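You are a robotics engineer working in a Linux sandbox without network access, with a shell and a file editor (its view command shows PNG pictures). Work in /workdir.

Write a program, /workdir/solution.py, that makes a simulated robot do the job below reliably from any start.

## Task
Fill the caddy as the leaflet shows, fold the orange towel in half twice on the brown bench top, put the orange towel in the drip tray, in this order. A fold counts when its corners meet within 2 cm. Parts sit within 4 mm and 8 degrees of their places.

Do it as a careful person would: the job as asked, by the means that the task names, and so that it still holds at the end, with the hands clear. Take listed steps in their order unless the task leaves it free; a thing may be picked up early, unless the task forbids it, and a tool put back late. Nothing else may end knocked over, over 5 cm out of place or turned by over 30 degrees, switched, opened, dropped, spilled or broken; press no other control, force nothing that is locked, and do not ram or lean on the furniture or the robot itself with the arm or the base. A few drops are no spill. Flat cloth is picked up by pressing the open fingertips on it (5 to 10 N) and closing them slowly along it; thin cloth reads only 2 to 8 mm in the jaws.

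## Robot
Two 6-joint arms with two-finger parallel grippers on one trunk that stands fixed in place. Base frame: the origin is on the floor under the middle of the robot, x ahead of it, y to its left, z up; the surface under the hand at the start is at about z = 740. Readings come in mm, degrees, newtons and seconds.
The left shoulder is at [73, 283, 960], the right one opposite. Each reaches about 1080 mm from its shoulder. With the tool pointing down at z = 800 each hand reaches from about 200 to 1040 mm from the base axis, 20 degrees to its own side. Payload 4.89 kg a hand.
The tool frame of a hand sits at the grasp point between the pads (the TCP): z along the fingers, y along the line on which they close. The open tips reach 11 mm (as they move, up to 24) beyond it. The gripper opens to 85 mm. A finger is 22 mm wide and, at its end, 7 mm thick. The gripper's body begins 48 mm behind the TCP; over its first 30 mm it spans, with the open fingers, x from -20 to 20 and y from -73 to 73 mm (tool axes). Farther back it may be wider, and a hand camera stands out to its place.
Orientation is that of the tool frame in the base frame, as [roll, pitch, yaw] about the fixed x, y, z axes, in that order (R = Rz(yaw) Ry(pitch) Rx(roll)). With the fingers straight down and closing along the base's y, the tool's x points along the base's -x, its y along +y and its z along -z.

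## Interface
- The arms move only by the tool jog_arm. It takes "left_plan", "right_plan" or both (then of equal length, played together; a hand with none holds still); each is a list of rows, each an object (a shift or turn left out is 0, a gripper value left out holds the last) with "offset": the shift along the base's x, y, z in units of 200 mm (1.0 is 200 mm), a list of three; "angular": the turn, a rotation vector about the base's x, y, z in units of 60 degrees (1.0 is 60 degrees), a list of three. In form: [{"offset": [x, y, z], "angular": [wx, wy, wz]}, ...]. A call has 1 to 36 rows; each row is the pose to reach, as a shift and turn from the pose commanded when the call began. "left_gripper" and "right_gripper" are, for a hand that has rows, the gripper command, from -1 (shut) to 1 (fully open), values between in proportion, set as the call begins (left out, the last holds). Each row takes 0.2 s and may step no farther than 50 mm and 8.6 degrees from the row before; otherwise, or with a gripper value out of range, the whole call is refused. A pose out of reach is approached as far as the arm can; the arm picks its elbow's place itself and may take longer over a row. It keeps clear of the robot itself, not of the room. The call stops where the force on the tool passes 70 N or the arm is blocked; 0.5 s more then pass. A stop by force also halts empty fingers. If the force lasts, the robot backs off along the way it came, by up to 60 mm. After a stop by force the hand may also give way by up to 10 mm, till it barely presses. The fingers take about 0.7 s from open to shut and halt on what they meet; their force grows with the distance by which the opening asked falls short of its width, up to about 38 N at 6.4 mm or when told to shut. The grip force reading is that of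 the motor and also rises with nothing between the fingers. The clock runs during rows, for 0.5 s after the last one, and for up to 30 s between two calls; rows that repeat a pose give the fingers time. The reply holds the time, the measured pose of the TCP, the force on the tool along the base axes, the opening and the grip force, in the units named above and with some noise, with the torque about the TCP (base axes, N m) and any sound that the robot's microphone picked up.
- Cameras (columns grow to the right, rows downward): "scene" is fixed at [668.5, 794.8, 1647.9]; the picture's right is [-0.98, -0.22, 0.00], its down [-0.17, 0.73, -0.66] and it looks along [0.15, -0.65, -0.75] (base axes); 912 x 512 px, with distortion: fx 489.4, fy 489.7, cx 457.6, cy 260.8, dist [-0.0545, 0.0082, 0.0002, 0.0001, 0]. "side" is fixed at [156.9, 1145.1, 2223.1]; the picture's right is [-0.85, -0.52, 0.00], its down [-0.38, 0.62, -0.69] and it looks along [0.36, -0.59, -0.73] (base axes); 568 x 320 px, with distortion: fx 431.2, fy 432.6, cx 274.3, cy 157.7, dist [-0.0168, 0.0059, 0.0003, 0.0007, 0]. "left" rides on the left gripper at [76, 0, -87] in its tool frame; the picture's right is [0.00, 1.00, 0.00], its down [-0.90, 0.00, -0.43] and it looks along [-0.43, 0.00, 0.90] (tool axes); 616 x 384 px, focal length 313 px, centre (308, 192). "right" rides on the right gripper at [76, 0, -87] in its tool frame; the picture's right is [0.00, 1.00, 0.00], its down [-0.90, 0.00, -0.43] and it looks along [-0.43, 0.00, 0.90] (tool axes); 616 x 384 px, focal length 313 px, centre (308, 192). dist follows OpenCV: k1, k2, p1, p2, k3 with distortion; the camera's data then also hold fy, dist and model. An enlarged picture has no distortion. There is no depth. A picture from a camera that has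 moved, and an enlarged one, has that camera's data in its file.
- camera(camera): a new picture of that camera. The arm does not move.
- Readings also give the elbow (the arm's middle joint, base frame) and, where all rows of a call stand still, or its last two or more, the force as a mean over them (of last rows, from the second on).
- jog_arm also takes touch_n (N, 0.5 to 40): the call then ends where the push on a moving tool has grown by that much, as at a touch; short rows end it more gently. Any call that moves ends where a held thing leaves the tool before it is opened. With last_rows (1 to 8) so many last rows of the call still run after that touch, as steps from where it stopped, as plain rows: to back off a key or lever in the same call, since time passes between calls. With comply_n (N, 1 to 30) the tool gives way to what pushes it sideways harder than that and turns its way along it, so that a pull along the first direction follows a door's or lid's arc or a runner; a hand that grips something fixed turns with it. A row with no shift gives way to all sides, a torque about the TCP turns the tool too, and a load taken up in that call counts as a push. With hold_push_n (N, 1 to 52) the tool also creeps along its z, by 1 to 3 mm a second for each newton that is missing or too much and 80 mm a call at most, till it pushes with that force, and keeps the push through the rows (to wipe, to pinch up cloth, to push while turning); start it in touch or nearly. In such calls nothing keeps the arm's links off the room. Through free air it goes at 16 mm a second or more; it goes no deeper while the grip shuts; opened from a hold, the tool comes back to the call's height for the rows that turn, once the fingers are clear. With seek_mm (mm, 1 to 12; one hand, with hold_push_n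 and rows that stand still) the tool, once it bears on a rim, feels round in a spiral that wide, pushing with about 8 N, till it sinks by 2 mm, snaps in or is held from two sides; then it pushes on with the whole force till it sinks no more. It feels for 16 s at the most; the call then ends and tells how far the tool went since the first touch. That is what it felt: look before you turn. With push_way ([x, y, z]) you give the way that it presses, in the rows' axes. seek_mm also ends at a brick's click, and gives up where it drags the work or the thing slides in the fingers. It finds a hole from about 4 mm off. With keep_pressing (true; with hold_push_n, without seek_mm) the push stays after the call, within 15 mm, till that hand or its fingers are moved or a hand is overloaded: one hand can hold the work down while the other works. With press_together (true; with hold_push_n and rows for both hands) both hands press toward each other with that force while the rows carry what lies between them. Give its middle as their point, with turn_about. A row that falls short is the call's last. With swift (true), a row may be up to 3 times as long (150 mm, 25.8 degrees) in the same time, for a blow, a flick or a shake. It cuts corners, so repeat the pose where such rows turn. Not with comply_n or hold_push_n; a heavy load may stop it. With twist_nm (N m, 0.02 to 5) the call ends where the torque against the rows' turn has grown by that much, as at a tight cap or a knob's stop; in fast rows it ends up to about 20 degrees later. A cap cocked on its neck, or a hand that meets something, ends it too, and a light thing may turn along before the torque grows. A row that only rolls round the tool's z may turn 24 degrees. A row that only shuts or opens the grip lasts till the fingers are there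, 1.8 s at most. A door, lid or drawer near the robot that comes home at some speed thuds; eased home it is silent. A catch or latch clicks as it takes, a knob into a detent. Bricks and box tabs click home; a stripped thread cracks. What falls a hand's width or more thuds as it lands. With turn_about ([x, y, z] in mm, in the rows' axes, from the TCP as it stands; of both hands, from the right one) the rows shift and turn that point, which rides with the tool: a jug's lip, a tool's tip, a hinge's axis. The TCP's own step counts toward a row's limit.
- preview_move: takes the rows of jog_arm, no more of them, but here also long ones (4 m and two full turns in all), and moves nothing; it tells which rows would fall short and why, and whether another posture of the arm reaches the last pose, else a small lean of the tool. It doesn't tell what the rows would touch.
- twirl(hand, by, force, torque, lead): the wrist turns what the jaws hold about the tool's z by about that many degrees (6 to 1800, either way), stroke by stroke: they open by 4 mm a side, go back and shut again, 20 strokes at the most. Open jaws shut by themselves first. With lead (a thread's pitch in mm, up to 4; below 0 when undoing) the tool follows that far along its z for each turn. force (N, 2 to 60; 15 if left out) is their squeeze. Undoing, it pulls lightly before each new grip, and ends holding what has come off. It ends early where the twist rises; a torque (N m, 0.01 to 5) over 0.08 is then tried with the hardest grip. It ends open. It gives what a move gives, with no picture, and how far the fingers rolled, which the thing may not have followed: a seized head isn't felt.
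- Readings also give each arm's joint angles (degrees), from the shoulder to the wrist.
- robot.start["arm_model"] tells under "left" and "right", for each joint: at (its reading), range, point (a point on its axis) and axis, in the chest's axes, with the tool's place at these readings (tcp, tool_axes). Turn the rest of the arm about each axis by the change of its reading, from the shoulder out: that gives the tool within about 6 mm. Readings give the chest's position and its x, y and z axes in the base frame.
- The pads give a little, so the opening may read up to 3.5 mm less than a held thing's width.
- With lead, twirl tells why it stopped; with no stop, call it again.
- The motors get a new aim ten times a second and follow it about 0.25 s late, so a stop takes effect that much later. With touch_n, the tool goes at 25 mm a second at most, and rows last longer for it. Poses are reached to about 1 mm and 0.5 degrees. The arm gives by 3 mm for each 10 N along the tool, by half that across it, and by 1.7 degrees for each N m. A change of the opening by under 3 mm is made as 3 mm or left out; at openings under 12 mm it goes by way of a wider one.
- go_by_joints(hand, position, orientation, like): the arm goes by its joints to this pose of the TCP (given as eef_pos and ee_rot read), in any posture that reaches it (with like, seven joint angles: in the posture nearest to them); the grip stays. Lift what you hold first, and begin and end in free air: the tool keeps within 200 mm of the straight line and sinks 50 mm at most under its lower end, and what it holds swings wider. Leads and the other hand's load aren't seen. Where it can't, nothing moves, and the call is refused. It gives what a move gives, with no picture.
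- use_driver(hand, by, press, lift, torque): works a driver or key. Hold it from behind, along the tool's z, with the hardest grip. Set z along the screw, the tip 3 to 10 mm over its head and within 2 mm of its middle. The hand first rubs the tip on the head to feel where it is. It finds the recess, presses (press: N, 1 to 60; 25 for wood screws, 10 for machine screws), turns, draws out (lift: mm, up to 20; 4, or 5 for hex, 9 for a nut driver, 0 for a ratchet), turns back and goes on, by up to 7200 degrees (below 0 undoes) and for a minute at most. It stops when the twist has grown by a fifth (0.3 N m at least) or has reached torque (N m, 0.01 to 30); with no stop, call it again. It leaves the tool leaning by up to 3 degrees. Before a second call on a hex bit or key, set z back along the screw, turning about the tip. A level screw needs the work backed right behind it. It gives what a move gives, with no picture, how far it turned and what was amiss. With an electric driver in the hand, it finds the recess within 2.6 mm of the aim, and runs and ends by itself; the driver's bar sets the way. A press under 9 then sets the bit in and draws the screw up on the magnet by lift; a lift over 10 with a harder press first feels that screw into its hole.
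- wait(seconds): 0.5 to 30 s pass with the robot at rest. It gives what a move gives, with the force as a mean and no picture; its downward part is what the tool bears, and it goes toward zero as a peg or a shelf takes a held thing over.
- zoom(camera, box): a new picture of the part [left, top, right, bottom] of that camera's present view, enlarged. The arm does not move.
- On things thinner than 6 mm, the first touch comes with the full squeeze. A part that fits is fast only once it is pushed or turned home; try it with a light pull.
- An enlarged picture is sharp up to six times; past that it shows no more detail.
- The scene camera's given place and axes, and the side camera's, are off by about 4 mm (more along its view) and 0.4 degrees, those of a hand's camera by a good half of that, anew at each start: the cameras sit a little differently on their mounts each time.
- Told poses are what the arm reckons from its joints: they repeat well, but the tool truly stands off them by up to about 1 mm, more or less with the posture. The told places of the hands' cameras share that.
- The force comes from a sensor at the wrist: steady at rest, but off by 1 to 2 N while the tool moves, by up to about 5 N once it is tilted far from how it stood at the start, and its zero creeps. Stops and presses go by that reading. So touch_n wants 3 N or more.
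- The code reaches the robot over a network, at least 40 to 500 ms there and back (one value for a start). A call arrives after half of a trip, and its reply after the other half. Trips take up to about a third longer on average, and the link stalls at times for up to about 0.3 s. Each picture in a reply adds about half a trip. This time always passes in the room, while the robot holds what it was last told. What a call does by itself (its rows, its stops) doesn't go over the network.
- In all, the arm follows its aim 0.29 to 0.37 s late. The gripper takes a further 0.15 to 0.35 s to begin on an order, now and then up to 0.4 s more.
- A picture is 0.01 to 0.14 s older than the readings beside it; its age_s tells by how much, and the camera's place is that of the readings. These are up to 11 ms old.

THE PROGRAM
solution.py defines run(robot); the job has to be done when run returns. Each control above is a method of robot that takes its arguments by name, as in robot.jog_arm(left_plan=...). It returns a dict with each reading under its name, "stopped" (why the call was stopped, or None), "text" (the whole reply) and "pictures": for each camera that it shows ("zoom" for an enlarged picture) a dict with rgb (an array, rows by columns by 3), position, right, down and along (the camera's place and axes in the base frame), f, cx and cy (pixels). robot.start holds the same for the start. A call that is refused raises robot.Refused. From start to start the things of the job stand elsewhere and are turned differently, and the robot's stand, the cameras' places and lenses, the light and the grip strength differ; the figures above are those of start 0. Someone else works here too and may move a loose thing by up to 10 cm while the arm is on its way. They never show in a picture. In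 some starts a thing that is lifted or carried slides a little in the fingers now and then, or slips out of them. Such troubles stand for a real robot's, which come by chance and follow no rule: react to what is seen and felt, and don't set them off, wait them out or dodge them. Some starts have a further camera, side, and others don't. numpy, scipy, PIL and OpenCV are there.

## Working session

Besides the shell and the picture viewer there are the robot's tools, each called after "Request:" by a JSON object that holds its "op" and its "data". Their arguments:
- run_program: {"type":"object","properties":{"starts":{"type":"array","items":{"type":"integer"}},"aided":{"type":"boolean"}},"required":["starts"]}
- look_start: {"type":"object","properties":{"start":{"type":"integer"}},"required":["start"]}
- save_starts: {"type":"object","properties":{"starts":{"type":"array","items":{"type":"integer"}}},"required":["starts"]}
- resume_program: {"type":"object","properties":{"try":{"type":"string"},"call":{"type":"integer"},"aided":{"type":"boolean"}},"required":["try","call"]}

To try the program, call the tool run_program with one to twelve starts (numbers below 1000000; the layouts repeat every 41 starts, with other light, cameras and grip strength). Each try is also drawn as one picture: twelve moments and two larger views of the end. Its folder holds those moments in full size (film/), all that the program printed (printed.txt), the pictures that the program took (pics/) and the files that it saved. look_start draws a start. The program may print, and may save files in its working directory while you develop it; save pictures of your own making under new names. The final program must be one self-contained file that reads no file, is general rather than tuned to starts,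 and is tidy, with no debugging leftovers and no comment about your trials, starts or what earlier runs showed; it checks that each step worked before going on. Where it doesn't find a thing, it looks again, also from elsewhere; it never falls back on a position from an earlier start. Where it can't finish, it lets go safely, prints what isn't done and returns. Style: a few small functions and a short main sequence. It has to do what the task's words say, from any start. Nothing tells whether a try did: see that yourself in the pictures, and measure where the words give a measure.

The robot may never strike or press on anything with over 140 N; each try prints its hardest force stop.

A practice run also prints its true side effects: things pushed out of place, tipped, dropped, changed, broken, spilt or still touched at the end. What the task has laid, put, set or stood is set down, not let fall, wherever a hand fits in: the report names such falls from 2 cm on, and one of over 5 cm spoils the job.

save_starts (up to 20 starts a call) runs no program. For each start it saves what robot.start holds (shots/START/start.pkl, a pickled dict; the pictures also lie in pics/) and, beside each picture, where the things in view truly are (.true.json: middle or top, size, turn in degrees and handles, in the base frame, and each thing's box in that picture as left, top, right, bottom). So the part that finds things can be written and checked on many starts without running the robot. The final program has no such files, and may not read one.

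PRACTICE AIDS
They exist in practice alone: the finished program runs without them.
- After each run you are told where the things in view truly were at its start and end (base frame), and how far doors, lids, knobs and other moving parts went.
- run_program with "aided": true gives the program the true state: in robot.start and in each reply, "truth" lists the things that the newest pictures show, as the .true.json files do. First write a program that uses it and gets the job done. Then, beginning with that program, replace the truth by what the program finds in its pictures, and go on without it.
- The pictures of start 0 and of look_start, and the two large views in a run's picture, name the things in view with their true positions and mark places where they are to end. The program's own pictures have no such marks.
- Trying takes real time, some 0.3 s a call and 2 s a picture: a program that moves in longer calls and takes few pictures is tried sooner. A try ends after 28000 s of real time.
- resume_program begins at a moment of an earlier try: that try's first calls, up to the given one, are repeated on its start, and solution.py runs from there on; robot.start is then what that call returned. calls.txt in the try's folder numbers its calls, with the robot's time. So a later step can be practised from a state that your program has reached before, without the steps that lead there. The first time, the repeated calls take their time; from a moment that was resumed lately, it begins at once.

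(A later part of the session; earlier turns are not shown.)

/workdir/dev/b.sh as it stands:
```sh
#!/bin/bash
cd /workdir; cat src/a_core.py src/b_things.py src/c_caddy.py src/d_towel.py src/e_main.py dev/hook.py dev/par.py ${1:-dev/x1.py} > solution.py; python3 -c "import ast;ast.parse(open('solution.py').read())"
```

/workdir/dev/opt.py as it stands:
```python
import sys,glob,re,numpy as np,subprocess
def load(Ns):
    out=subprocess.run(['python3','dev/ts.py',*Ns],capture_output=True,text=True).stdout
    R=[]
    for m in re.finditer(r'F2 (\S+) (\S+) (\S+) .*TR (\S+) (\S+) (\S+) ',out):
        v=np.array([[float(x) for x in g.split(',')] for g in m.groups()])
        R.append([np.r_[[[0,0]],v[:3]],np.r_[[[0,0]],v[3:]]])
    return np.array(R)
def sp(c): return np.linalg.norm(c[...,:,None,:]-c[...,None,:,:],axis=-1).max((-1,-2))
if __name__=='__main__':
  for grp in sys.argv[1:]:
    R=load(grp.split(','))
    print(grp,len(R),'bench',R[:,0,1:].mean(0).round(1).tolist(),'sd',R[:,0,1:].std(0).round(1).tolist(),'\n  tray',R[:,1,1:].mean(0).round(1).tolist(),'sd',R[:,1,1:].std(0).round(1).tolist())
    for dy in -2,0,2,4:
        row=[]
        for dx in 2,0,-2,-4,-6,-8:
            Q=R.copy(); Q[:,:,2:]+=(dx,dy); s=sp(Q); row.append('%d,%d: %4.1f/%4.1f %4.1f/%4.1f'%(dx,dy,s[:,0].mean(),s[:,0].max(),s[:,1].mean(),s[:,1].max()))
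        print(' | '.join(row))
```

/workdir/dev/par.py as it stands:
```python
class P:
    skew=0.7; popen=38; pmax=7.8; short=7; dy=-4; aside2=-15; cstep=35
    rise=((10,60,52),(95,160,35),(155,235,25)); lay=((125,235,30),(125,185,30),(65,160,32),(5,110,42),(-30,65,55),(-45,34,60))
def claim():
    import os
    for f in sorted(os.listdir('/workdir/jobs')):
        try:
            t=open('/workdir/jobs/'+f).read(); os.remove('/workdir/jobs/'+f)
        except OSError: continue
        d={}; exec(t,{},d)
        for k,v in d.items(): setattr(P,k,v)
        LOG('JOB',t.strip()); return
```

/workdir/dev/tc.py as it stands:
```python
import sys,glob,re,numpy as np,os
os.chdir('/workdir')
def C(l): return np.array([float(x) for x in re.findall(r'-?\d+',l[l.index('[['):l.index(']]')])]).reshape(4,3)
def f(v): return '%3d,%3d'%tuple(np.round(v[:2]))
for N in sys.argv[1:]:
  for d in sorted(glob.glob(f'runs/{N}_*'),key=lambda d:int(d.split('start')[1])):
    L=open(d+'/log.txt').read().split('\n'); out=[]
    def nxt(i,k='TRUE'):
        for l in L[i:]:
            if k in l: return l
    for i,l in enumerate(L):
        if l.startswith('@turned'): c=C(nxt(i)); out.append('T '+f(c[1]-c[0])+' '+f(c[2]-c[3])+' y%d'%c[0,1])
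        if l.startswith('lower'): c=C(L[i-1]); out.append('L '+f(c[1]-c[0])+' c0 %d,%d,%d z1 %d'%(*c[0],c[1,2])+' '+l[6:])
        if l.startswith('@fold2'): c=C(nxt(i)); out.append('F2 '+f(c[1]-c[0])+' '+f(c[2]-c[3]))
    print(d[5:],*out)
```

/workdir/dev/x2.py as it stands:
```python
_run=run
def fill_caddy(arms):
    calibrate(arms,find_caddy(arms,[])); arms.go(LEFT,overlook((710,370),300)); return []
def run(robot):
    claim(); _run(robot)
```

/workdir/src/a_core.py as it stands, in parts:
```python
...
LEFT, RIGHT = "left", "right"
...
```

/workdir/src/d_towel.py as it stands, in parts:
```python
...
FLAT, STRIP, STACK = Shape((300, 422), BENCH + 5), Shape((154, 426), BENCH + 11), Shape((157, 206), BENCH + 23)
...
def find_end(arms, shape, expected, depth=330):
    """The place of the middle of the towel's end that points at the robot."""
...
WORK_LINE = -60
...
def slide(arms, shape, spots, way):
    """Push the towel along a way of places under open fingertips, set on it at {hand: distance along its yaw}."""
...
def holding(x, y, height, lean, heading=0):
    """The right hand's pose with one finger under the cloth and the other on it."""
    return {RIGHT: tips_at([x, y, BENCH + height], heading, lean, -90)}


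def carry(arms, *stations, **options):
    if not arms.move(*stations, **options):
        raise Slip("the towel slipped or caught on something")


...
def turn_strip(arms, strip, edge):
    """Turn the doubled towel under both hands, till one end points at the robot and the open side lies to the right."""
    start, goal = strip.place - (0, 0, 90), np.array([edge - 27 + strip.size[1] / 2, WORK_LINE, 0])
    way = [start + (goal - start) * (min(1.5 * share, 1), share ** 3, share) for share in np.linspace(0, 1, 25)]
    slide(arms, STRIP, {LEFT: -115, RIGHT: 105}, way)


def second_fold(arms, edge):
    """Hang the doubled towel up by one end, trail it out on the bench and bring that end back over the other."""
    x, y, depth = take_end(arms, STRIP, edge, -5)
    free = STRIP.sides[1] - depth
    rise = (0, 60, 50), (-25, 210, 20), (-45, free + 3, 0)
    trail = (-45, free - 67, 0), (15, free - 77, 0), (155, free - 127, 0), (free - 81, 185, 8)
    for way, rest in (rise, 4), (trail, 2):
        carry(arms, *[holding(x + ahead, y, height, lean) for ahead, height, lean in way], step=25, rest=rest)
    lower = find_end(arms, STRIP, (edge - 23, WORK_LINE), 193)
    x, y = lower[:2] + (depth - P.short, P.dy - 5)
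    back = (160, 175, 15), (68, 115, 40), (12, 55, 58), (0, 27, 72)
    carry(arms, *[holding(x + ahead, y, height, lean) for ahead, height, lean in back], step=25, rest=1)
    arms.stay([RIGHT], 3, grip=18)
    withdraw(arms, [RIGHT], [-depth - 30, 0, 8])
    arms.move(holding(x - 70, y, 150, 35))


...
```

Request:
{"op": "run_program", "data": {"starts": [135,139,142,19,145], "aided": true}}

```text
start 135: the program ran to its end; ended at 264 s after 93 calls; force stops 0; side effects: wj towel is still touched; picture: runs/099_start135/film.png
truly, at the start (base frame, mm): mains filter middle [935.0, 248.0, 767.0], turned -50.0 degrees; grease tub middle [850.0, 507.0, 759.0], turned -89.0 degrees; blanking cap middle [845.0, 281.0, 750.0], turned -83.0 degrees; door catch middle [937.0, 321.0, 754.0], turned -82.0 degrees; sealed bearing middle [843.0, 349.0, 747.0], turned -67.0 degrees; thermostat middle [1050.0, 487.0, 755.0], turned -91.0 degrees; tape reel middle [989.0, 395.0, 748.0], turned -101.0 degrees; motor brush middle [840.0, 449.0, 754.0], turned -99.0 degrees; orange towel middle [805.0, -15.0, 744.0], its own corners [[671.0, -225.0, 743.0], [944.0, -225.0, 743.0], [953.0, 192.0, 743.0], [657.0, 194.0, 744.0]], 99% lying open; brown bench top top [960.0, 0.0, 740.0], turned -90.0 degrees; drip top [898.0, -391.0, 744.0], turned -77.0 degrees; spares caddy middle [710.0, 370.0, 748.0], turned -90.0 degrees
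truly, at the end (base frame, mm): mains filter middle [935.0, 248.0, 767.0], turned -50.0 degrees; grease tub middle [850.0, 507.0, 759.0], turned -89.0 degrees; blanking cap middle [845.0, 281.0, 750.0], turned -83.0 degrees; door catch middle [937.0, 321.0, 754.0], turned -82.0 degrees; sealed bearing middle [843.0, 349.0, 747.0], turned -67.0 degrees; thermostat middle [1050.0, 487.0, 755.0], turned -91.0 degrees; tape reel middle [989.0, 395.0, 748.0], turned -101.0 degrees; motor brush middle [840.0, 449.0, 754.0], turned -99.0 degrees; orange towel middle [538.0, -60.0, 958.0], its own corners [[548.0, -131.0, 749.0], [539.0, -129.0, 752.0], [542.0, -117.0, 1167.0], [555.0, -124.0, 1163.0]], 6% lying open; brown bench top top [960.0, 0.0, 740.0], turned -90.0 degrees; drip top [898.0, -391.0, 744.0], turned -77.0 degrees; spares caddy middle [710.0, 370.0, 748.0], turned -90.0 degrees

start 139: the program ran to its end; ended at 286 s after 93 calls; force stops 0; side effects: wj towel is still touched; picture: runs/099_start139/film.png
truly, at the start (base frame, mm): mains filter middle [899.0, 216.0, 767.0], turned -72.0 degrees; grease tub middle [847.0, 492.0, 759.0], turned -71.0 degrees; blanking cap middle [876.0, 280.0, 750.0], turned -80.0 degrees; door catch middle [1008.0, 267.0, 754.0], turned -76.0 degrees; sealed bearing middle [852.0, 347.0, 747.0], turned -70.0 degrees; thermostat middle [1008.0, 364.0, 755.0], turned -81.0 degrees; tape reel middle [916.0, 422.0, 748.0], turned -90.0 degrees; motor brush middle [952.0, 325.0, 754.0], turned -100.0 degrees; orange towel middle [805.0, -15.0, 744.0], its own corners [[671.0, -225.0, 743.0], [944.0, -225.0, 743.0], [953.0, 192.0, 743.0], [657.0, 194.0, 744.0]], 99% lying open; brown bench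 top top [960.0, 0.0, 740.0], turned -90.0 degrees; drip top [824.0, -403.0, 744.0], turned -107.0 degrees; spares caddy middle [710.0, 370.0, 748.0], turned -90.0 degrees
truly, at the end (base frame, mm): mains filter middle [899.0, 216.0, 767.0], turned -72.0 degrees; grease tub middle [847.0, 492.0, 759.0], turned -71.0 degrees; blanking cap middle [876.0, 280.0, 750.0], turned -80.0 degrees; door catch middle [1008.0, 267.0, 754.0], turned -76.0 degrees; sealed bearing middle [852.0, 347.0, 747.0], turned -70.0 degrees; thermostat middle [1008.0, 364.0, 755.0], turned -81.0 degrees; tape reel middle [916.0, 422.0, 748.0], turned -90.0 degrees; motor brush middle [952.0, 325.0, 754.0], turned -100.0 degrees; orange towel middle [541.0, -66.0, 960.0], its own corners [[564.0, -144.0, 756.0], [548.0, -136.0, 756.0], [524.0, -117.0, 1169.0], [535.0, -126.0, 1168.0]], 6% lying open; brown bench top top [960.0, 0.0, 740.0], turned -90.0 degrees; drip top [824.0, -403.0, 744.0], turned -107.0 degrees; spares caddy middle [710.0, 370.0, 748.0], turned -90.0 degrees

start 142: the program ran to its end; ended at 247 s after 93 calls; force stops 0; side effects: wj towel is still touched; picture: runs/099_start142/film.png
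truly, at the start (base frame, mm): mains filter middle [904.0, 271.0, 767.0], turned -67.0 degrees; grease tub middle [849.0, 491.0, 759.0], turned -65.0 degrees; blanking cap middle [952.0, 268.0, 750.0], turned -100.0 degrees; door catch middle [922.0, 333.0, 754.0], turned -74.0 degrees; sealed bearing middle [850.0, 346.0, 747.0], turned -96.0 degrees; thermostat middle [943.0, 485.0, 755.0], turned -90.0 degrees; tape reel middle [939.0, 405.0, 748.0], turned -87.0 degrees; motor brush middle [839.0, 418.0, 754.0], turned -83.0 degrees; orange towel middle [805.0, -15.0, 744.0], its own corners [[671.0, -225.0, 743.0], [944.0, -225.0, 743.0], [953.0, 192.0, 743.0], [657.0, 194.0, 744.0]], 99% lying open; brown bench top top [960.0, 0.0, 740.0], turned -90.0 degrees; drip top [808.0, -418.0, 744.0], turned -73.0 degrees; spares caddy middle [710.0, 370.0, 748.0], turned -90.0 degrees
truly, at the end (base frame, mm): mains filter middle [904.0, 271.0, 767.0], turned -67.0 degrees; grease tub middle [849.0, 491.0, 759.0], turned -65.0 degrees; blanking cap middle [952.0, 268.0, 750.0], turned -100.0 degrees; door catch middle [922.0, 333.0, 754.0], turned -74.0 degrees; sealed bearing middle [850.0, 346.0, 747.0], turned -96.0 degrees; thermostat middle [943.0, 485.0, 755.0], turned -90.0 degrees; tape reel middle [939.0, 405.0, 748.0], turned -87.0 degrees; motor brush middle [839.0, 418.0, 754.0], turned -83.0 degrees; orange towel middle [539.0, -57.0, 961.0], its own corners [[561.0, -125.0, 752.0], [540.0, -122.0, 755.0], [536.0, -118.0, 1170.0], [551.0, -125.0, 1165.0]], 7% lying open; brown bench top top [960.0, 0.0, 740.0], turned -90.0 degrees; drip top [808.0, -418.0, 744.0], turned -73.0 degrees; spares caddy middle [710.0, 370.0, 748.0], turned -90.0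 degrees

start 19: the program ran to its end; ended at 267 s after 93 calls; force stops 0; side effects: wj towel is still touched; picture: runs/099_start19/film.png
truly, at the start (base frame, mm): mains filter middle [904.0, 271.0, 767.0], turned -67.0 degrees; grease tub middle [849.0, 491.0, 759.0], turned -65.0 degrees; blanking cap middle [952.0, 268.0, 750.0], turned -100.0 degrees; door catch middle [922.0, 333.0, 754.0], turned -74.0 degrees; sealed bearing middle [850.0, 346.0, 747.0], turned -96.0 degrees; thermostat middle [943.0, 485.0, 755.0], turned -90.0 degrees; tape reel middle [939.0, 405.0, 748.0], turned -87.0 degrees; motor brush middle [839.0, 418.0, 754.0], turned -83.0 degrees; orange towel middle [805.0, -15.0, 744.0], its own corners [[671.0, -225.0, 743.0], [944.0, -225.0, 743.0], [953.0, 192.0, 743.0], [657.0, 194.0, 744.0]], 99% lying open; brown bench top top [960.0, 0.0, 740.0], turned -90.0 degrees; drip top [808.0, -418.0, 744.0], turned -73.0 degrees; spares caddy middle [710.0, 370.0, 748.0], turned -90.0 degrees
truly, at the end (base frame, mm): mains filter middle [904.0, 271.0, 767.0], turned -67.0 degrees; grease tub middle [849.0, 491.0, 759.0], turned -65.0 degrees; blanking cap middle [952.0, 268.0, 750.0], turned -100.0 degrees; door catch middle [922.0, 333.0, 754.0], turned -74.0 degrees; sealed bearing middle [850.0, 346.0, 747.0], turned -96.0 degrees; thermostat middle [943.0, 485.0, 755.0], turned -90.0 degrees; tape reel middle [939.0, 405.0, 748.0], turned -87.0 degrees; motor brush middle [839.0, 418.0, 754.0], turned -83.0 degrees; orange towel middle [539.0, -61.0, 959.0], its own corners [[557.0, -131.0, 749.0], [544.0, -125.0, 753.0], [540.0, -120.0, 1168.0], [555.0, -127.0, 1163.0]], 6% lying open; brown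 bench top top [960.0, 0.0, 740.0], turned -90.0 degrees; drip top [808.0, -418.0, 744.0], turned -73.0 degrees; spares caddy middle [710.0, 370.0, 748.0], turned -90.0 degrees

start 145: the program ran to its end; ended at 292 s after 99 calls; force stops 0; side effects: wj towel is still touched; picture: runs/099_start145/film.png
truly, at the start (base frame, mm): mains filter middle [979.0, 143.0, 767.0], turned -90.0 degrees; grease tub middle [839.0, 520.0, 759.0], turned -53.0 degrees; blanking cap middle [962.0, 228.0, 750.0], turned -89.0 degrees; door catch middle [958.0, 291.0, 754.0], turned -56.0 degrees; sealed bearing middle [870.0, 342.0, 747.0], turned -74.0 degrees; thermostat middle [966.0, 537.0, 755.0], turned -93.0 degrees; tape reel middle [927.0, 458.0, 748.0], turned -58.0 degrees; motor brush middle [947.0, 369.0, 754.0], turned -66.0 degrees; orange towel middle [805.0, -15.0, 744.0], its own corners [[671.0, -225.0, 743.0], [944.0, -225.0, 743.0], [953.0, 192.0, 743.0], [657.0, 194.0, 744.0]], 99% lying open; brown bench top top [960.0, 0.0, 740.0], turned -90.0 degrees; drip top [788.0, -433.0, 744.0], turned -107.0 degrees; spares caddy middle [710.0, 370.0, 748.0], turned -90.0 degrees
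truly, at the end (base frame, mm): mains filter middle [979.0, 143.0, 767.0], turned -90.0 degrees; grease tub middle [839.0, 520.0, 759.0], turned -53.0 degrees; blanking cap middle [962.0, 228.0, 750.0], turned -89.0 degrees; door catch middle [958.0, 291.0, 754.0], turned -56.0 degrees; sealed bearing middle [870.0, 342.0, 747.0], turned -74.0 degrees; thermostat middle [966.0, 537.0, 755.0], turned -93.0 degrees; tape reel middle [927.0, 458.0, 748.0], turned -58.0 degrees; motor brush middle [947.0, 369.0, 754.0], turned -66.0 degrees; orange towel middle [540.0, -60.0, 962.0], its own corners [[549.0, -130.0, 752.0], [539.0, -127.0, 755.0], [531.0, -119.0, 1171.0], [545.0, -127.0, 1166.0]], 6% lying open; brown bench top top [960.0, 0.0, 740.0], turned -90.0 degrees; drip top [788.0, -433.0, 744.0], turned -107.0 degrees; spares caddy middle [710.0, 370.0, 748.0], turned -90.0 degrees
```

```bash
cd /workdir; cat > dev/te.py <<'E'
import sys,glob,re,collections
D=collections.defaultdict(list)
for N in sys.argv[1:]:
  for d in sorted(glob.glob(f'/workdir/runs/{N}_*')):
    k=0
    for l in open(d+'/log.txt'):
        if l.startswith('EXP'):
            key=l[4:l.index('c1-c0')]; v=[round(float(x)) for x in re.findall(r'-?\d+\.?\d*',l[l.index('[' ):].replace('c0',''))]
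            D[key].append('%d,%d(%d,%d)%s'%(*v[:4],'*' if k==0 else '')); k+=1
for k in sorted(D): print(k,*D[k])
E
python3 dev/te.py 099
```

```text
150 -15 0  -1,4(30,-76) -2,8(34,-84) -2,6(40,-73) -1,3(28,-62) -1,3(32,-76)
150 0 0  -2,4(34,-81)* -1,4(30,-81) -3,5(38,-81) -2,6(36,-84) -1,3(34,-76)* -1,4(32,-75) -2,3(34,-69) -1,3(30,-69) -1,1(28,-77) -1,3(30,-79)
150 15 0  -1,2(36,-80) -2,4(38,-85) -2,3(40,-79) -2,2(34,-73) -1,2(34,-81)
220 0 0  -2,2(38,-79) -3,4(40,-82) -2,1(42,-76) -3,2(42,-67) -2,2(42,-81)
70 -20 0  -2,8(36,-79) -3,13(38,-84) -2,9(38,-73) -1,8(34,-68) -1,7(32,-75)
70 0 0  -2,5(34,-81) -2,6(34,-79) -2,9(34,-88) -3,9(38,-88) -1,5(36,-75) -2,8(40,-79) -1,4(38,-70) -1,4(32,-70) -1,5(34,-81)* -1,6(36,-76)
70 0 25  -1,7(32,-67) -3,8(34,-70) -2,8(30,-59) -3,7(30,-54)* -1,4(28,-64)
70 20 0  -1,2(36,-82) -4,8(40,-87)* -1,2(40,-79) -1,2(40,-74) -1,0(36,-81)
```

```bash
cd /workdir && python3 - <<'E'
s=open('src/d_towel.py').read()
old=s[s.index('    rise = (0, 60, 50), (-25, 210, 20)'):s.index('    lower = find_end(arms, STRIP')]
new='''    rise = (0, 60, 50), (-25, 210, 20), (-45, free + 3, 0, 10), (-45, 205, 0, 10)
    trail = (15, 195, 0, 10), (155, 200, 0, 3), (free - 84, 185, 8)
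    for way in rise, trail:
        carry(arms, *[holding(x + ahead, y, *rest) for ahead, *rest in way], step=25, rest=3)
'''
new=new.replace("(-45, free + 3, 0, 10), (-45, 205, 0, 10)\n    trail = ","(-45, free + 3, 0, 10)\n    drape = [(-45, 205, 0, 10)]\n    trail = ").replace("for way in rise, trail:","for way in rise, drape, trail:")
s=s.replace(old,new)
old=s[s.index('    start, goal = strip.place - (0, 0, 90)'):s.index('def second_fold')]
new='''    start, goal = strip.place - (0, 0, 90), np.array([edge - 27 + strip.size[1] / 2, WORK_LINE, 0])
    beyond = goal + P.over
    way = [start + (beyond - start) * (min(1.5 * share, 1), share ** 3, share) for share in np.linspace(0, 1, 25)]
    slide(arms, STRIP, {LEFT: -115, RIGHT: 105}, [*way, *np.linspace(beyond, goal, 5)[1:]])


'''
s=s.replace(old,new)
open('src/d_towel.py','w').write(s)
p=open('dev/par.py').read().replace('skew=0.7;','skew=0.4; over=(20,-20,0);'); open('dev/par.py','w').write(p)
E
grep -n -A16 "^def second_fold" src/d_towel.py | head -14; dev/b.sh dev/x2.py; rm -f jobs/*
```

```text
239:def second_fold(arms, edge):
240-    """Hang the doubled towel up by one end, trail it out on the bench and bring that end back over the other."""
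241-    x, y, depth = take_end(arms, STRIP, edge, -5)
242-    free = STRIP.sides[1] - depth
243-    rise = (0, 60, 50), (-25, 210, 20), (-45, free + 3, 0, 10)
244-    drape = [(-45, 205, 0, 10)]
245-    trail = (15, 195, 0, 10), (155, 200, 0, 3), (free - 84, 185, 8)
246-    for way in rise, drape, trail:
247-        carry(arms, *[holding(x + ahead, y, *rest) for ahead, *rest in way], step=25, rest=3)
248-    lower = find_end(arms, STRIP, (edge - 23, WORK_LINE), 193)
249-    x, y = lower[:2] + (depth - P.short, P.dy - 5)
250-    back = (160, 175, 15), (68, 115, 40), (12, 55, 58), (0, 27, 72)
251-    carry(arms, *[holding(x + ahead, y, height, lean) for ahead, height, lean in back], step=25, rest=1)
252-    arms.stay([RIGHT], 3, grip=18)
```

Request:
{"op": "run_program", "data": {"starts": [135,139,147,148,149,150,151,152,164,165], "aided": true}}

```text
start 135: the program ran to its end; ended at 216 s after 94 calls; force stops 0; side effects: none; picture: runs/100_start135/film.png
truly, at the start (base frame, mm): mains filter middle [935.0, 248.0, 767.0], turned -50.0 degrees; grease tub middle [850.0, 507.0, 759.0], turned -89.0 degrees; blanking cap middle [845.0, 281.0, 750.0], turned -83.0 degrees; door catch middle [937.0, 321.0, 754.0], turned -82.0 degrees; sealed bearing middle [843.0, 349.0, 747.0], turned -67.0 degrees; thermostat middle [1050.0, 487.0, 755.0], turned -91.0 degrees; tape reel middle [989.0, 395.0, 748.0], turned -101.0 degrees; motor brush middle [840.0, 449.0, 754.0], turned -99.0 degrees; orange towel middle [805.0, -15.0, 744.0], its own corners [[671.0, -225.0, 743.0], [944.0, -225.0, 743.0], [953.0, 192.0, 743.0], [657.0, 194.0, 744.0]], 99% lying open; brown bench top top [960.0, 0.0, 740.0], turned -90.0 degrees; drip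 top [898.0, -391.0, 744.0], turned -77.0 degrees; spares caddy middle [710.0, 370.0, 748.0], turned -90.0 degrees
truly, at the end (base frame, mm): mains filter middle [935.0, 248.0, 767.0], turned -50.0 degrees; grease tub middle [850.0, 507.0, 759.0], turned -89.0 degrees; blanking cap middle [845.0, 281.0, 750.0], turned -83.0 degrees; door catch middle [937.0, 321.0, 754.0], turned -82.0 degrees; sealed bearing middle [843.0, 349.0, 747.0], turned -67.0 degrees; thermostat middle [1050.0, 487.0, 755.0], turned -91.0 degrees; tape reel middle [989.0, 395.0, 748.0], turned -101.0 degrees; motor brush middle [840.0, 449.0, 754.0], turned -99.0 degrees; orange towel middle [928.0, -392.0, 756.0], its own corners [[846.0, -479.0, 747.0], [832.0, -471.0, 752.0], [833.0, -472.0, 758.0], [846.0, -476.0, 765.0]], 27% lying open; brown bench top top [960.0, 0.0, 740.0], turned -90.0 degrees; drip top [898.0, -391.0, 744.0], turned -77.0 degrees; spares caddy middle [710.0, 370.0, 748.0], turned -90.0 degrees; drip tray middle [898.0, -391.0, 752.0], turned -77.0 degrees
The caddy is filled and the folded towel lies in the tray.

start 139: the program ran to its end; ended at 235 s after 94 calls; force stops 0; side effects: none; picture: runs/100_start139/film.png
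truly, at the start (base frame, mm): mains filter middle [899.0, 216.0, 767.0], turned -72.0 degrees; grease tub middle [847.0, 492.0, 759.0], turned -71.0 degrees; blanking cap middle [876.0, 280.0, 750.0], turned -80.0 degrees; door catch middle [1008.0, 267.0, 754.0], turned -76.0 degrees; sealed bearing middle [852.0, 347.0, 747.0], turned -70.0 degrees; thermostat middle [1008.0, 364.0, 755.0], turned -81.0 degrees; tape reel middle [916.0, 422.0, 748.0], turned -90.0 degrees; motor brush middle [952.0, 325.0, 754.0], turned -100.0 degrees; orange towel middle [805.0, -15.0, 744.0], its own corners [[671.0, -225.0, 743.0], [944.0, -225.0, 743.0], [953.0, 192.0, 743.0], [657.0, 194.0, 744.0]], 99% lying open; brown bench top top [960.0, 0.0, 740.0], turned -90.0 degrees; drip top [824.0, -403.0, 744.0], turned -107.0 degrees; spares caddy middle [710.0, 370.0, 748.0], turned -90.0 degrees
truly, at the end (base frame, mm): mains filter middle [899.0, 216.0, 767.0], turned -72.0 degrees; grease tub middle [847.0, 492.0, 759.0], turned -71.0 degrees; blanking cap middle [876.0, 280.0, 750.0], turned -80.0 degrees; door catch middle [1008.0, 267.0, 754.0], turned -76.0 degrees; sealed bearing middle [852.0, 347.0, 747.0], turned -70.0 degrees; thermostat middle [1008.0, 364.0, 755.0], turned -81.0 degrees; tape reel middle [916.0, 422.0, 748.0], turned -90.0 degrees; motor brush middle [952.0, 325.0, 754.0], turned -100.0 degrees; orange towel middle [848.0, -419.0, 756.0], its own corners [[734.0, -459.0, 747.0], [726.0, -446.0, 752.0], [728.0, -443.0, 759.0], [738.0, -455.0, 766.0]], 27% lying open; brown bench top top [960.0, 0.0, 740.0], turned -90.0 degrees; drip top [824.0, -403.0, 744.0], turned -107.0 degrees; drip tray middle [824.0, -403.0, 752.0], turned -107.0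 degrees; spares caddy middle [710.0, 370.0, 748.0], turned -90.0 degrees
The caddy is filled and the folded towel lies in the tray.

start 147: the program ran to its end; ended at 247 s after 96 calls; force stops 0; side effects: none; picture: runs/100_start147/film.png
truly, at the start (base frame, mm): mains filter middle [961.0, 246.0, 767.0], turned -66.0 degrees; grease tub middle [862.0, 505.0, 759.0], turned -100.0 degrees; blanking cap middle [849.0, 258.0, 750.0], turned -113.0 degrees; door catch middle [911.0, 252.0, 754.0], turned -101.0 degrees; sealed bearing middle [838.0, 347.0, 747.0], turned -86.0 degrees; thermostat middle [940.0, 506.0, 755.0], turned -90.0 degrees; tape reel middle [927.0, 335.0, 748.0], turned -116.0 degrees; motor brush middle [831.0, 434.0, 754.0], turned -91.0 degrees; orange towel middle [805.0, -15.0, 744.0], its own corners [[671.0, -225.0, 743.0], [944.0, -225.0, 743.0], [953.0, 192.0, 743.0], [657.0, 194.0, 744.0]], 99% lying open; brown bench top top [960.0, 0.0, 740.0], turned -90.0 degrees; drip top [869.0, -403.0, 744.0], turned -106.0 degrees; spares caddy middle [710.0, 370.0, 748.0], turned -90.0 degrees
truly, at the end (base frame, mm): mains filter middle [961.0, 246.0, 767.0], turned -66.0 degrees; grease tub middle [862.0, 505.0, 759.0], turned -100.0 degrees; blanking cap middle [849.0, 258.0, 750.0], turned -113.0 degrees; door catch middle [911.0, 252.0, 754.0], turned -101.0 degrees; sealed bearing middle [838.0, 347.0, 747.0], turned -86.0 degrees; thermostat middle [940.0, 506.0, 755.0], turned -90.0 degrees; tape reel middle [927.0, 335.0, 748.0], turned -116.0 degrees; motor brush middle [831.0, 434.0, 754.0], turned -91.0 degrees; orange towel middle [894.0, -418.0, 756.0], its own corners [[781.0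, -457.0, 747.0], [775.0, -450.0, 752.0], [776.0, -448.0, 759.0], [783.0, -456.0, 765.0]], 26% lying open; brown bench top top [960.0, 0.0, 740.0], turned -90.0 degrees; drip top [869.0, -403.0, 744.0], turned -106.0 degrees; drip tray middle [869.0, -403.0, 752.0], turned -106.0 degrees; spares caddy middle [710.0, 370.0, 748.0], turned -90.0 degrees
The caddy is filled and the folded towel lies in the tray.

start 148: the program ran to its end; ended at 203 s after 96 calls; force stops 0; side effects: none; picture: runs/100_start148/film.png
truly, at the start (base frame, mm): mains filter middle [900.0, 217.0, 767.0], turned -94.0 degrees; grease tub middle [830.0, 536.0, 759.0], turned -90.0 degrees; blanking cap middle [851.0, 272.0, 750.0], turned -86.0 degrees; door catch middle [928.0, 311.0, 754.0], turned -61.0 degrees; sealed bearing middle [857.0, 340.0, 747.0], turned -84.0 degrees; thermostat middle [934.0, 492.0, 755.0], turned -104.0 degrees; tape reel middle [918.0, 412.0, 748.0], turned -92.0 degrees; motor brush middle [843.0, 424.0, 754.0], turned -97.0 degrees; orange towel middle [805.0, -15.0, 744.0], its own corners [[671.0, -225.0, 743.0], [944.0, -225.0, 743.0], [953.0, 192.0, 743.0], [657.0, 194.0, 744.0]], 99% lying open; brown bench top top [960.0, 0.0, 740.0], turned -90.0 degrees; drip top [860.0, -409.0, 744.0], turned -116.0 degrees; spares caddy middle [710.0, 370.0, 748.0], turned -90.0 degrees; drip tray middle [860.0, -409.0, 752.0], turned -116.0 degrees
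truly, at the end (base frame, mm): mains filter middle [900.0, 217.0, 767.0], turned -94.0 degrees; grease tub middle [830.0, 536.0, 759.0], turned -90.0 degrees; blanking cap middle [851.0, 272.0, 750.0], turned -86.0 degrees; door catch middle [928.0, 311.0, 754.0], turned -61.0 degrees; sealed bearing middle [857.0, 340.0, 747.0], turned -84.0 degrees; thermostat middle [934.0, 492.0, 755.0], turned -104.0 degrees; tape reel middle [918.0, 412.0, 748.0], turned -92.0 degrees; motor brush middle [843.0, 424.0, 754.0], turned -97.0 degrees; orange towel middle [880.0, -424.0, 755.0], its own corners [[763.0, -444.0, 747.0], [758.0, -442.0, 753.0], [759.0, -442.0, 759.0], [766.0, -451.0, 765.0]], 26% lying open; brown bench top top [960.0, 0.0, 740.0], turned -90.0 degrees; drip top [860.0, -409.0, 744.0], turned -116.0 degrees; drip tray middle [860.0, -409.0, 752.0], turned -116.0 degrees; spares caddy middle [710.0, 370.0, 748.0], turned -90.0 degrees; leaflet middle [1088.0, 343.0, 873.0], turned -90.0 degrees
The caddy is filled and the folded towel lies in the tray.

start 149: the program ran to its end; ended at 199 s after 94 calls; force stops 0; side effects: none; picture: runs/100_start149/film.png
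truly, at the start (base frame, mm): mains filter middle [991.0, 190.0, 767.0], turned -110.0 degrees; grease tub middle [871.0, 504.0, 759.0], turned -60.0 degrees; blanking cap middle [832.0, 266.0, 750.0], turned -104.0 degrees; door catch middle [964.0, 254.0, 754.0], turned -52.0 degrees; sealed bearing middle [870.0, 342.0, 747.0], turned -73.0 degrees; thermostat middle [943.0, 524.0, 755.0], turned -93.0 degrees; tape reel middle [984.0, 458.0, 748.0], turned -101.0 degrees; motor brush middle [921.0, 423.0, 754.0], turned -78.0 degrees; orange towel middle [805.0, -15.0, 744.0], its own corners [[671.0, -225.0, 743.0], [944.0, -225.0, 743.0], [953.0, 192.0, 743.0], [657.0, 194.0, 744.0]], 99% lying open; brown bench top top [960.0, 0.0, 740.0], turned -90.0 degrees; drip top [825.0, -419.0, 744.0], turned -76.0 degrees; spares caddy middle [710.0, 370.0, 748.0], turned -90.0 degrees
truly, at the end (base frame, mm): mains filter middle [991.0, 190.0, 767.0], turned -110.0 degrees; grease tub middle [871.0, 504.0, 759.0], turned -60.0 degrees; blanking cap middle [832.0, 266.0, 750.0], turned -104.0 degrees; door catch middle [964.0, 254.0, 754.0], turned -52.0 degrees; sealed bearing middle [870.0, 342.0, 747.0], turned -73.0 degrees; thermostat middle [943.0, 524.0, 755.0], turned -93.0 degrees; tape reel middle [984.0, 458.0, 748.0], turned -101.0 degrees; motor brush middle [921.0, 423.0, 754.0], turned -78.0 degrees; orange towel middle [855.0, -417.0, 756.0], its own corners [[774.0, -508.0, 747.0], [763.0, -499.0, 752.0], [766.0, -500.0, 759.0], [776.0, -503.0, 765.0]], 27% lying open; brown bench top top [960.0, 0.0, 740.0], turned -90.0 degrees; drip top [825.0, -419.0, 744.0], turned -76.0 degrees; drip tray middle [825.0, -419.0, 752.0], turned -76.0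 degrees; spares caddy middle [710.0, 370.0, 748.0], turned -90.0 degrees
The caddy is filled and the folded towel lies in the tray.

start 150: the program ran to its end; ended at 226 s after 107 calls; force stops 0; side effects: none; picture: runs/100_start150/film.png
truly, at the start (base frame, mm): mains filter middle [978.0, 281.0, 767.0], turned -62.0 degrees; grease tub middle [847.0, 518.0, 759.0], turned -82.0 degrees; blanking cap middle [885.0, 242.0, 750.0], turned -110.0 degrees; door catch middle [920.0, 320.0, 754.0], turned -89.0 degrees; sealed bearing middle [841.0, 341.0, 747.0], turned -106.0 degrees; thermostat middle [948.0, 525.0, 755.0], turned -100.0 degrees; tape reel middle [914.0, 400.0, 748.0], turned -89.0 degrees; motor brush middle [844.0, 427.0, 754.0], turned -75.0 degrees; orange towel middle [805.0, -15.0, 744.0], its own corners [[671.0, -225.0, 743.0], [944.0, -225.0, 743.0], [953.0, 192.0, 743.0], [657.0, 194.0, 744.0]], 99% lying open; brown bench top top [960.0, 0.0, 740.0], turned -90.0 degrees; drip top [896.0, -377.0, 744.0], turned -96.0 degrees; drip tray middle [896.0, -377.0, 752.0], turned -96.0 degrees
truly, at the end (base frame, mm): mains filter middle [978.0, 281.0, 767.0], turned -62.0 degrees; grease tub middle [847.0, 518.0, 759.0], turned -82.0 degrees; blanking cap middle [885.0, 242.0, 750.0], turned -110.0 degrees; door catch middle [920.0, 320.0, 754.0], turned -89.0 degrees; sealed bearing middle [841.0, 341.0, 747.0], turned -106.0 degrees; thermostat middle [948.0, 525.0, 755.0], turned -100.0 degrees; tape reel middle [914.0, 400.0, 748.0], turned -89.0 degrees; motor brush middle [844.0, 427.0, 754.0], turned -75.0 degrees; orange towel middle [921.0, -386.0, 755.0], its own corners [[817.0, -442.0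, 747.0], [811.0, -442.0, 753.0], [811.0, -439.0, 759.0], [821.0, -446.0, 766.0]], 26% lying open; brown bench top top [960.0, 0.0, 740.0], turned -90.0 degrees; drip top [896.0, -377.0, 744.0], turned -96.0 degrees; spares caddy middle [710.0, 370.0, 748.0], turned -90.0 degrees; drip tray middle [896.0, -377.0, 752.0], turned -96.0 degrees
The caddy is filled and the folded towel lies in the tray.

start 151: the program ran to its end; ended at 259 s after 106 calls; force stops 0; side effects: none; picture: runs/100_start151/film.png
truly, at the start (base frame, mm): mains filter middle [954.0, 274.0, 767.0], turned -64.0 degrees; grease tub middle [843.0, 506.0, 759.0], turned -66.0 degrees; blanking cap middle [900.0, 234.0, 750.0], turned -90.0 degrees; door catch middle [918.0, 338.0, 754.0], turned -82.0 degrees; sealed bearing middle [851.0, 341.0, 747.0], turned -85.0 degrees; thermostat middle [915.0, 502.0, 755.0], turned -89.0 degrees; tape reel middle [941.0, 429.0, 748.0], turned -70.0 degrees; motor brush middle [817.0, 420.0, 754.0], turned -95.0 degrees; orange towel middle [805.0, -15.0, 744.0], its own corners [[671.0, -225.0, 743.0], [944.0, -225.0, 743.0], [953.0, 192.0, 743.0], [657.0, 194.0, 744.0]], 99% lying open; brown bench top top [960.0, 0.0, 740.0], turned -90.0 degrees; drip top [873.0, -434.0, 744.0], turned -88.0 degrees; spares caddy middle [710.0, 370.0, 748.0], turned -90.0 degrees
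truly, at the end (base frame, mm): mains filter middle [954.0, 274.0, 767.0], turned -64.0 degrees; grease tub middle [843.0, 506.0, 759.0], turned -66.0 degrees; blanking cap middle [900.0, 234.0, 750.0], turned -90.0 degrees; door catch middle [918.0, 338.0, 754.0], turned -82.0 degrees; sealed bearing middle [851.0, 341.0, 747.0], turned -85.0 degrees; thermostat middle [915.0, 502.0, 755.0], turned -89.0 degrees; tape reel middle [941.0, 429.0, 748.0], turned -70.0 degrees; motor brush middle [817.0, 420.0, 754.0], turned -95.0 degrees; orange towel middle [899.0, -441.0, 755.0], its own corners [[801.0, -508.0, 747.0], [798.0, -512.0, 753.0], [796.0, -507.0, 759.0], [810.0, -513.0, 766.0]], 26% lying open; brown bench top top [960.0, 0.0, 740.0], turned -90.0 degrees; drip top [873.0, -434.0, 744.0], turned -88.0 degrees; drip tray middle [873.0, -434.0, 752.0], turned -88.0 degrees; spares caddy middle [710.0, 370.0, 748.0], turned -90.0 degrees; leaflet middle [1102.0, 321.0, 873.0], turned -88.0 degrees
The caddy is filled and the folded towel lies in the tray.

start 152: the program ran to its end; ended at 236 s after 119 calls; force stops 0; side effects: none; picture: runs/100_start152/film.png
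truly, at the start (base frame, mm): mains filter middle [835.0, 226.0, 767.0], turned -102.0 degrees; grease tub middle [843.0, 518.0, 759.0], turned -97.0 degrees; blanking cap middle [909.0, 233.0, 750.0], turned -86.0 degrees; door catch middle [979.0, 335.0, 754.0], turned -92.0 degrees; sealed bearing middle [846.0, 346.0, 747.0], turned -75.0 degrees; thermostat middle [991.0, 510.0, 755.0], turned -86.0 degrees; tape reel middle [955.0, 409.0, 748.0], turned -103.0 degrees; motor brush middle [930.0, 307.0, 754.0], turned -108.0 degrees; orange towel middle [805.0, -15.0, 744.0], its own corners [[671.0, -225.0, 743.0], [944.0, -225.0, 743.0], [953.0, 192.0, 743.0], [657.0, 194.0, 744.0]], 99% lying open; brown bench top top [960.0, 0.0, 740.0], turned -90.0 degrees; drip top [884.0, -426.0, 744.0], turned -81.0 degrees; spares caddy middle [710.0, 370.0, 748.0], turned -90.0 degrees
truly, at the end (base frame, mm): mains filter middle [835.0, 226.0, 767.0], turned -102.0 degrees; grease tub middle [843.0, 518.0, 759.0], turned -97.0 degrees; blanking cap middle [909.0, 233.0, 750.0], turned -86.0 degrees; door catch middle [979.0, 335.0, 754.0], turned -92.0 degrees; sealed bearing middle [846.0, 346.0, 747.0], turned -75.0 degrees; thermostat middle [991.0, 510.0, 755.0], turned -86.0 degrees; tape reel middle [955.0, 409.0, 748.0], turned -103.0 degrees; motor brush middle [930.0, 307.0, 754.0], turned -108.0 degrees; orange towel middle [913.0, -423.0, 756.0], its own corners [[826.0, -505.0, 747.0], [819.0, -503.0, 752.0], [818.0, -500.0, 758.0], [830.0, -506.0, 766.0]], 26% lying open; brown bench top top [960.0, 0.0, 740.0], turned -90.0 degrees; drip top [884.0, -426.0, 744.0], turned -81.0 degrees; spares caddy middle [710.0, 370.0, 748.0], turned -90.0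 degrees; drip tray middle [884.0, -426.0, 752.0], turned -81.0 degrees
The caddy is filled and the folded towel lies in the tray.

start 164: the program ran to its end; ended at 227 s after 103 calls; force stops 0; side effects: none; picture: runs/100_start164/film.png
truly, at the start (base frame, mm): mains filter middle [948.0, 212.0, 767.0], turned -92.0 degrees; grease tub middle [856.0, 494.0, 759.0], turned -75.0 degrees; blanking cap middle [892.0, 255.0, 750.0], turned -63.0 degrees; door catch middle [957.0, 272.0, 754.0], turned -80.0 degrees; sealed bearing middle [873.0, 339.0, 747.0], turned -87.0 degrees; thermostat middle [926.0, 515.0, 755.0], turned -87.0 degrees; tape reel middle [983.0, 448.0, 748.0], turned -86.0 degrees; motor brush middle [933.0, 344.0, 754.0], turned -79.0 degrees; orange towel middle [805.0, -15.0, 744.0], its own corners [[671.0, -225.0, 743.0], [944.0, -225.0, 743.0], [953.0, 192.0, 743.0], [657.0, 194.0, 744.0]], 99% lying open; brown bench top top [960.0, 0.0, 740.0], turned -90.0 degrees; drip top [861.0, -369.0, 744.0], turned -89.0 degrees; spares caddy middle [710.0, 370.0, 748.0], turned -90.0 degrees
truly, at the end (base frame, mm): mains filter middle [948.0, 212.0, 767.0], turned -92.0 degrees; grease tub middle [856.0, 494.0, 759.0], turned -75.0 degrees; blanking cap middle [892.0, 255.0, 750.0], turned -63.0 degrees; door catch middle [957.0, 272.0, 754.0], turned -80.0 degrees; sealed bearing middle [873.0, 339.0, 747.0], turned -87.0 degrees; thermostat middle [926.0, 515.0, 755.0], turned -87.0 degrees; tape reel middle [983.0, 448.0, 748.0], turned -86.0 degrees; motor brush middle [933.0, 344.0, 754.0], turned -79.0 degrees; orange towel middle [885.0, -379.0, 756.0], its own corners [[786.0, -448.0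, 747.0], [780.0, -447.0, 753.0], [780.0, -442.0, 759.0], [795.0, -450.0, 766.0]], 26% lying open; brown bench top top [960.0, 0.0, 740.0], turned -90.0 degrees; drip top [861.0, -369.0, 744.0], turned -89.0 degrees; drip tray middle [861.0, -369.0, 752.0], turned -89.0 degrees; spares caddy middle [710.0, 370.0, 748.0], turned -90.0 degrees
The caddy is filled and the folded towel lies in the tray.

start 165: the program ran to its end; ended at 214 s after 94 calls; force stops 0; side effects: none; picture: runs/100_start165/film.png
truly, at the start (base frame, mm): mains filter middle [962.0, 286.0, 767.0], turned -71.0 degrees; grease tub middle [833.0, 486.0, 759.0], turned -71.0 degrees; blanking cap middle [845.0, 256.0, 750.0], turned -83.0 degrees; door catch middle [908.0, 266.0, 754.0], turned -79.0 degrees; sealed bearing middle [844.0, 347.0, 747.0], turned -106.0 degrees; thermostat middle [976.0, 494.0, 755.0], turned -86.0 degrees; tape reel middle [942.0, 373.0, 748.0], turned -64.0 degrees; motor brush middle [856.0, 420.0, 754.0], turned -67.0 degrees; orange towel middle [805.0, -15.0, 744.0], its own corners [[671.0, -225.0, 743.0], [944.0, -225.0, 743.0], [953.0, 192.0, 743.0], [657.0, 194.0, 744.0]], 99% lying open; brown bench top top [960.0, 0.0, 740.0], turned -90.0 degrees; drip top [833.0, -435.0, 744.0], turned -81.0 degrees; spares caddy middle [710.0, 370.0, 748.0], turned -90.0 degrees
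truly, at the end (base frame, mm): mains filter middle [962.0, 286.0, 767.0], turned -71.0 degrees; grease tub middle [833.0, 486.0, 759.0], turned -71.0 degrees; blanking cap middle [845.0, 256.0, 750.0], turned -83.0 degrees; door catch middle [908.0, 266.0, 754.0], turned -79.0 degrees; sealed bearing middle [844.0, 347.0, 747.0], turned -106.0 degrees; thermostat middle [976.0, 494.0, 755.0], turned -86.0 degrees; tape reel middle [942.0, 373.0, 748.0], turned -64.0 degrees; motor brush middle [856.0, 420.0, 754.0], turned -67.0 degrees; orange towel middle [862.0, -439.0, 755.0], its own corners [[776.0, -522.0, 747.0], [772.0, -523.0, 753.0], [770.0, -520.0, 759.0], [784.0, -523.0, 766.0]], 26% lying open; brown bench top top [960.0, 0.0, 740.0], turned -90.0 degrees; drip top [833.0, -435.0, 744.0], turned -81.0 degrees; drip tray middle [833.0, -435.0, 752.0], turned -81.0 degrees; spares caddy middle [710.0, 370.0, 748.0], turned -90.0 degrees; leaflet middle [1110.0, 180.0, 873.0], turned -85.0 degrees
The caddy is filled and the folded towel lies in the tray.
```

```bash
cd /workdir && python3 dev/ts.py 100 | cut -c1-260; python3 dev/tc.py 100 | cut -c1-60; python3 dev/opt.py 100 | head -2
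```

```text
100_start135  g3.9/3.9 F1 0,-1 -2,-1 e g4.8 | F2 -8,9 -10,13 -9,5 (16) e e g8.7 | TR -12,11 -11,10 1,3 (16) top778
100_start139  g4.5/4.5 F1 -2,1 -4,0 e g5.1 | F2 -9,8 -11,14 -10,6 (18) e e g9.6 | TR -11,10 -10,14 3,5 (17) top781
100_start147  g4.0/4.3 F1 -2,0 -1,0 e g5.2 | F2 -3,4 -10,8 -8,3 (13) e e g8.8 | TR -8,5 -7,7 2,1 (11) top778
100_start148  g4.4/4.4 F1 0,0 -2,-1 e g5.4 | F2 -3,1 -8,5 -5,-2 (9) e e g9.9 | TR -5,0 -4,0 6,-5 (12) top773
100_start149  g4.3/4.3 F1 0,-1 -2,-1 e g5.5 | F2 -6,8 -9,8 -8,4 (12) e e g9.9 | TR -9,11 -6,10 3,4 (14) top781
100_start150  g4.6/4.6 F1 0,-2 -3,-1 e g5.7 | F2 -3,1 -11,6 -6,-1 (13) e e e g9.9 | TR -6,-1 -6,2 4,-4 (12) top774
100_start151  g4.4/4.0 F1 0,-2 -3,-2 e g5.2 | F2 -1,-1 -10,4 -2,-1 (11) e e g9.2 | TR -3,-4 -5,1 9,-5 (15) top773
100_start152  g4.0/4.0 F1 -1,0 -2,-1 e g4.3 | F2 -2,3 -8,10 -4,0 (13) e e e g8.6 | TR -7,3 -7,6 4,-2 (13) top775
100_start164  g4.9/3.8 F1 -1,0 -3,-1 e e g5.2 | F2 -3,2 -12,7 -2,0 (14) e e g9.4 | TR -6,1 -6,6 9,-2 (17) top776
100_start165  g3.9/4.5 F1 1,-1 -2,-2 e g5.1 | F2 -2,0 -13,7 -5,0 (15) e e g9.3 | TR -4,0 -6,3 8,-2 (14) top771
100_start135 T   0,  0  -1,  2 y-132 L  -8,  8 c0 622,-143,7
100_start139 T   1,  1   1,  3 y-139 L  -8,  8 c0 627,-134,7
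100_start147 T   0,  2   0,  2 y-133 L  -3,  4 c0 623,-144,7
100_start148 T   0,  0   0,  3 y-133 L  -3,  1 c0 624,-130,7
100_start149 T   0,  0  -1,  3 y-135 L  -6,  8 c0 626,-148,7
100_start150 T  -2,  0  -2,  4 y-138 L  -3,  1 c0 625,-131,7
100_start151 T  -1, -1  -2,  3 y-130 L  -2, -1 c0 623,-130,7
100_start152 T   0,  1   0,  2 y-129 L  -2,  2 c0 620,-134,7
100_start164 T   0,  1  -1,  5 y-145 L  -2,  2 c0 626,-138,7
100_start165 T  -2, -2  -1,  2 y-137 L  -2,  0 c0 622,-136,7
100 10 bench [[-4.0, 3.5], [-10.2, 8.2], [-5.9, 1.4]] sd [[2.6, 3.4], [1.5, 3.1], [2.7, 2.7]] 
  tray [[-7.1, 3.6], [-6.8, 5.9], [4.9, -0.7]] sd [[2.8, 5.1], [2.0, 4.3], [2.8, 3.5]]
```

```bash
cd /workdir && python3 dev/opt.py 100 | tail -4 | cut -c1-110; sed -i 's/for dy in -2,0,2,4/for dy in -4,-3,-2,-1/; s/for dx in 2,0,-2,-4,-6,-8/for dx in 2,1,0,-1/' dev/opt.py; python3 dev/opt.py 100 | tail -4
```

```text
2,-2: 11.1/15.0 15.6/18.0 | 0,-2: 12.2/16.3 14.4/17.0 | -2,-2: 14.0/17.7 14.2/17.0 | -4,-2: 15.8/19.2 14.5/18.
2,0: 11.9/16.6 15.0/17.3 | 0,0: 13.3/17.8 14.3/17.2 | -2,0: 14.9/19.1 14.4/18.4 | -4,0: 16.6/20.5 14.9/19.8 | 
2,2: 13.3/18.4 14.7/17.9 | 0,2: 14.6/19.4 14.5/18.9 | -2,2: 16.1/20.6 14.8/20.0 | -4,2: 17.7/21.9 15.4/21.3 | 
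2,4: 14.9/20.1 14.9/19.7 | 0,4: 16.1/21.1 15.0/20.6 | -2,4: 17.4/22.2 15.5/21.6 | -4,4: 18.9/23.4 16.1/22.8 | 
2,-4: 10.5/13.5 16.4/19.2 | 1,-4: 10.9/14.1 15.7/18.4 | 0,-4: 11.5/14.9 15.1/17.7 | -1,-4: 12.3/15.6 14.6/17.0
2,-3: 10.8/14.2 16.0/18.6 | 1,-3: 11.2/14.9 15.3/17.8 | 0,-3: 11.8/15.6 14.7/17.0 | -1,-3: 12.7/16.3 14.4/17.0
2,-2: 11.1/15.0 15.6/18.0 | 1,-2: 11.4/15.6 14.9/17.2 | 0,-2: 12.2/16.3 14.4/17.0 | -1,-2: 13.1/17.0 14.2/17.0
2,-1: 11.4/15.8 15.3/17.5 | 1,-1: 12.0/16.4 14.6/17.0 | 0,-1: 12.8/17.0 14.3/17.0 | -1,-1: 13.6/17.7 14.2/17.0
```

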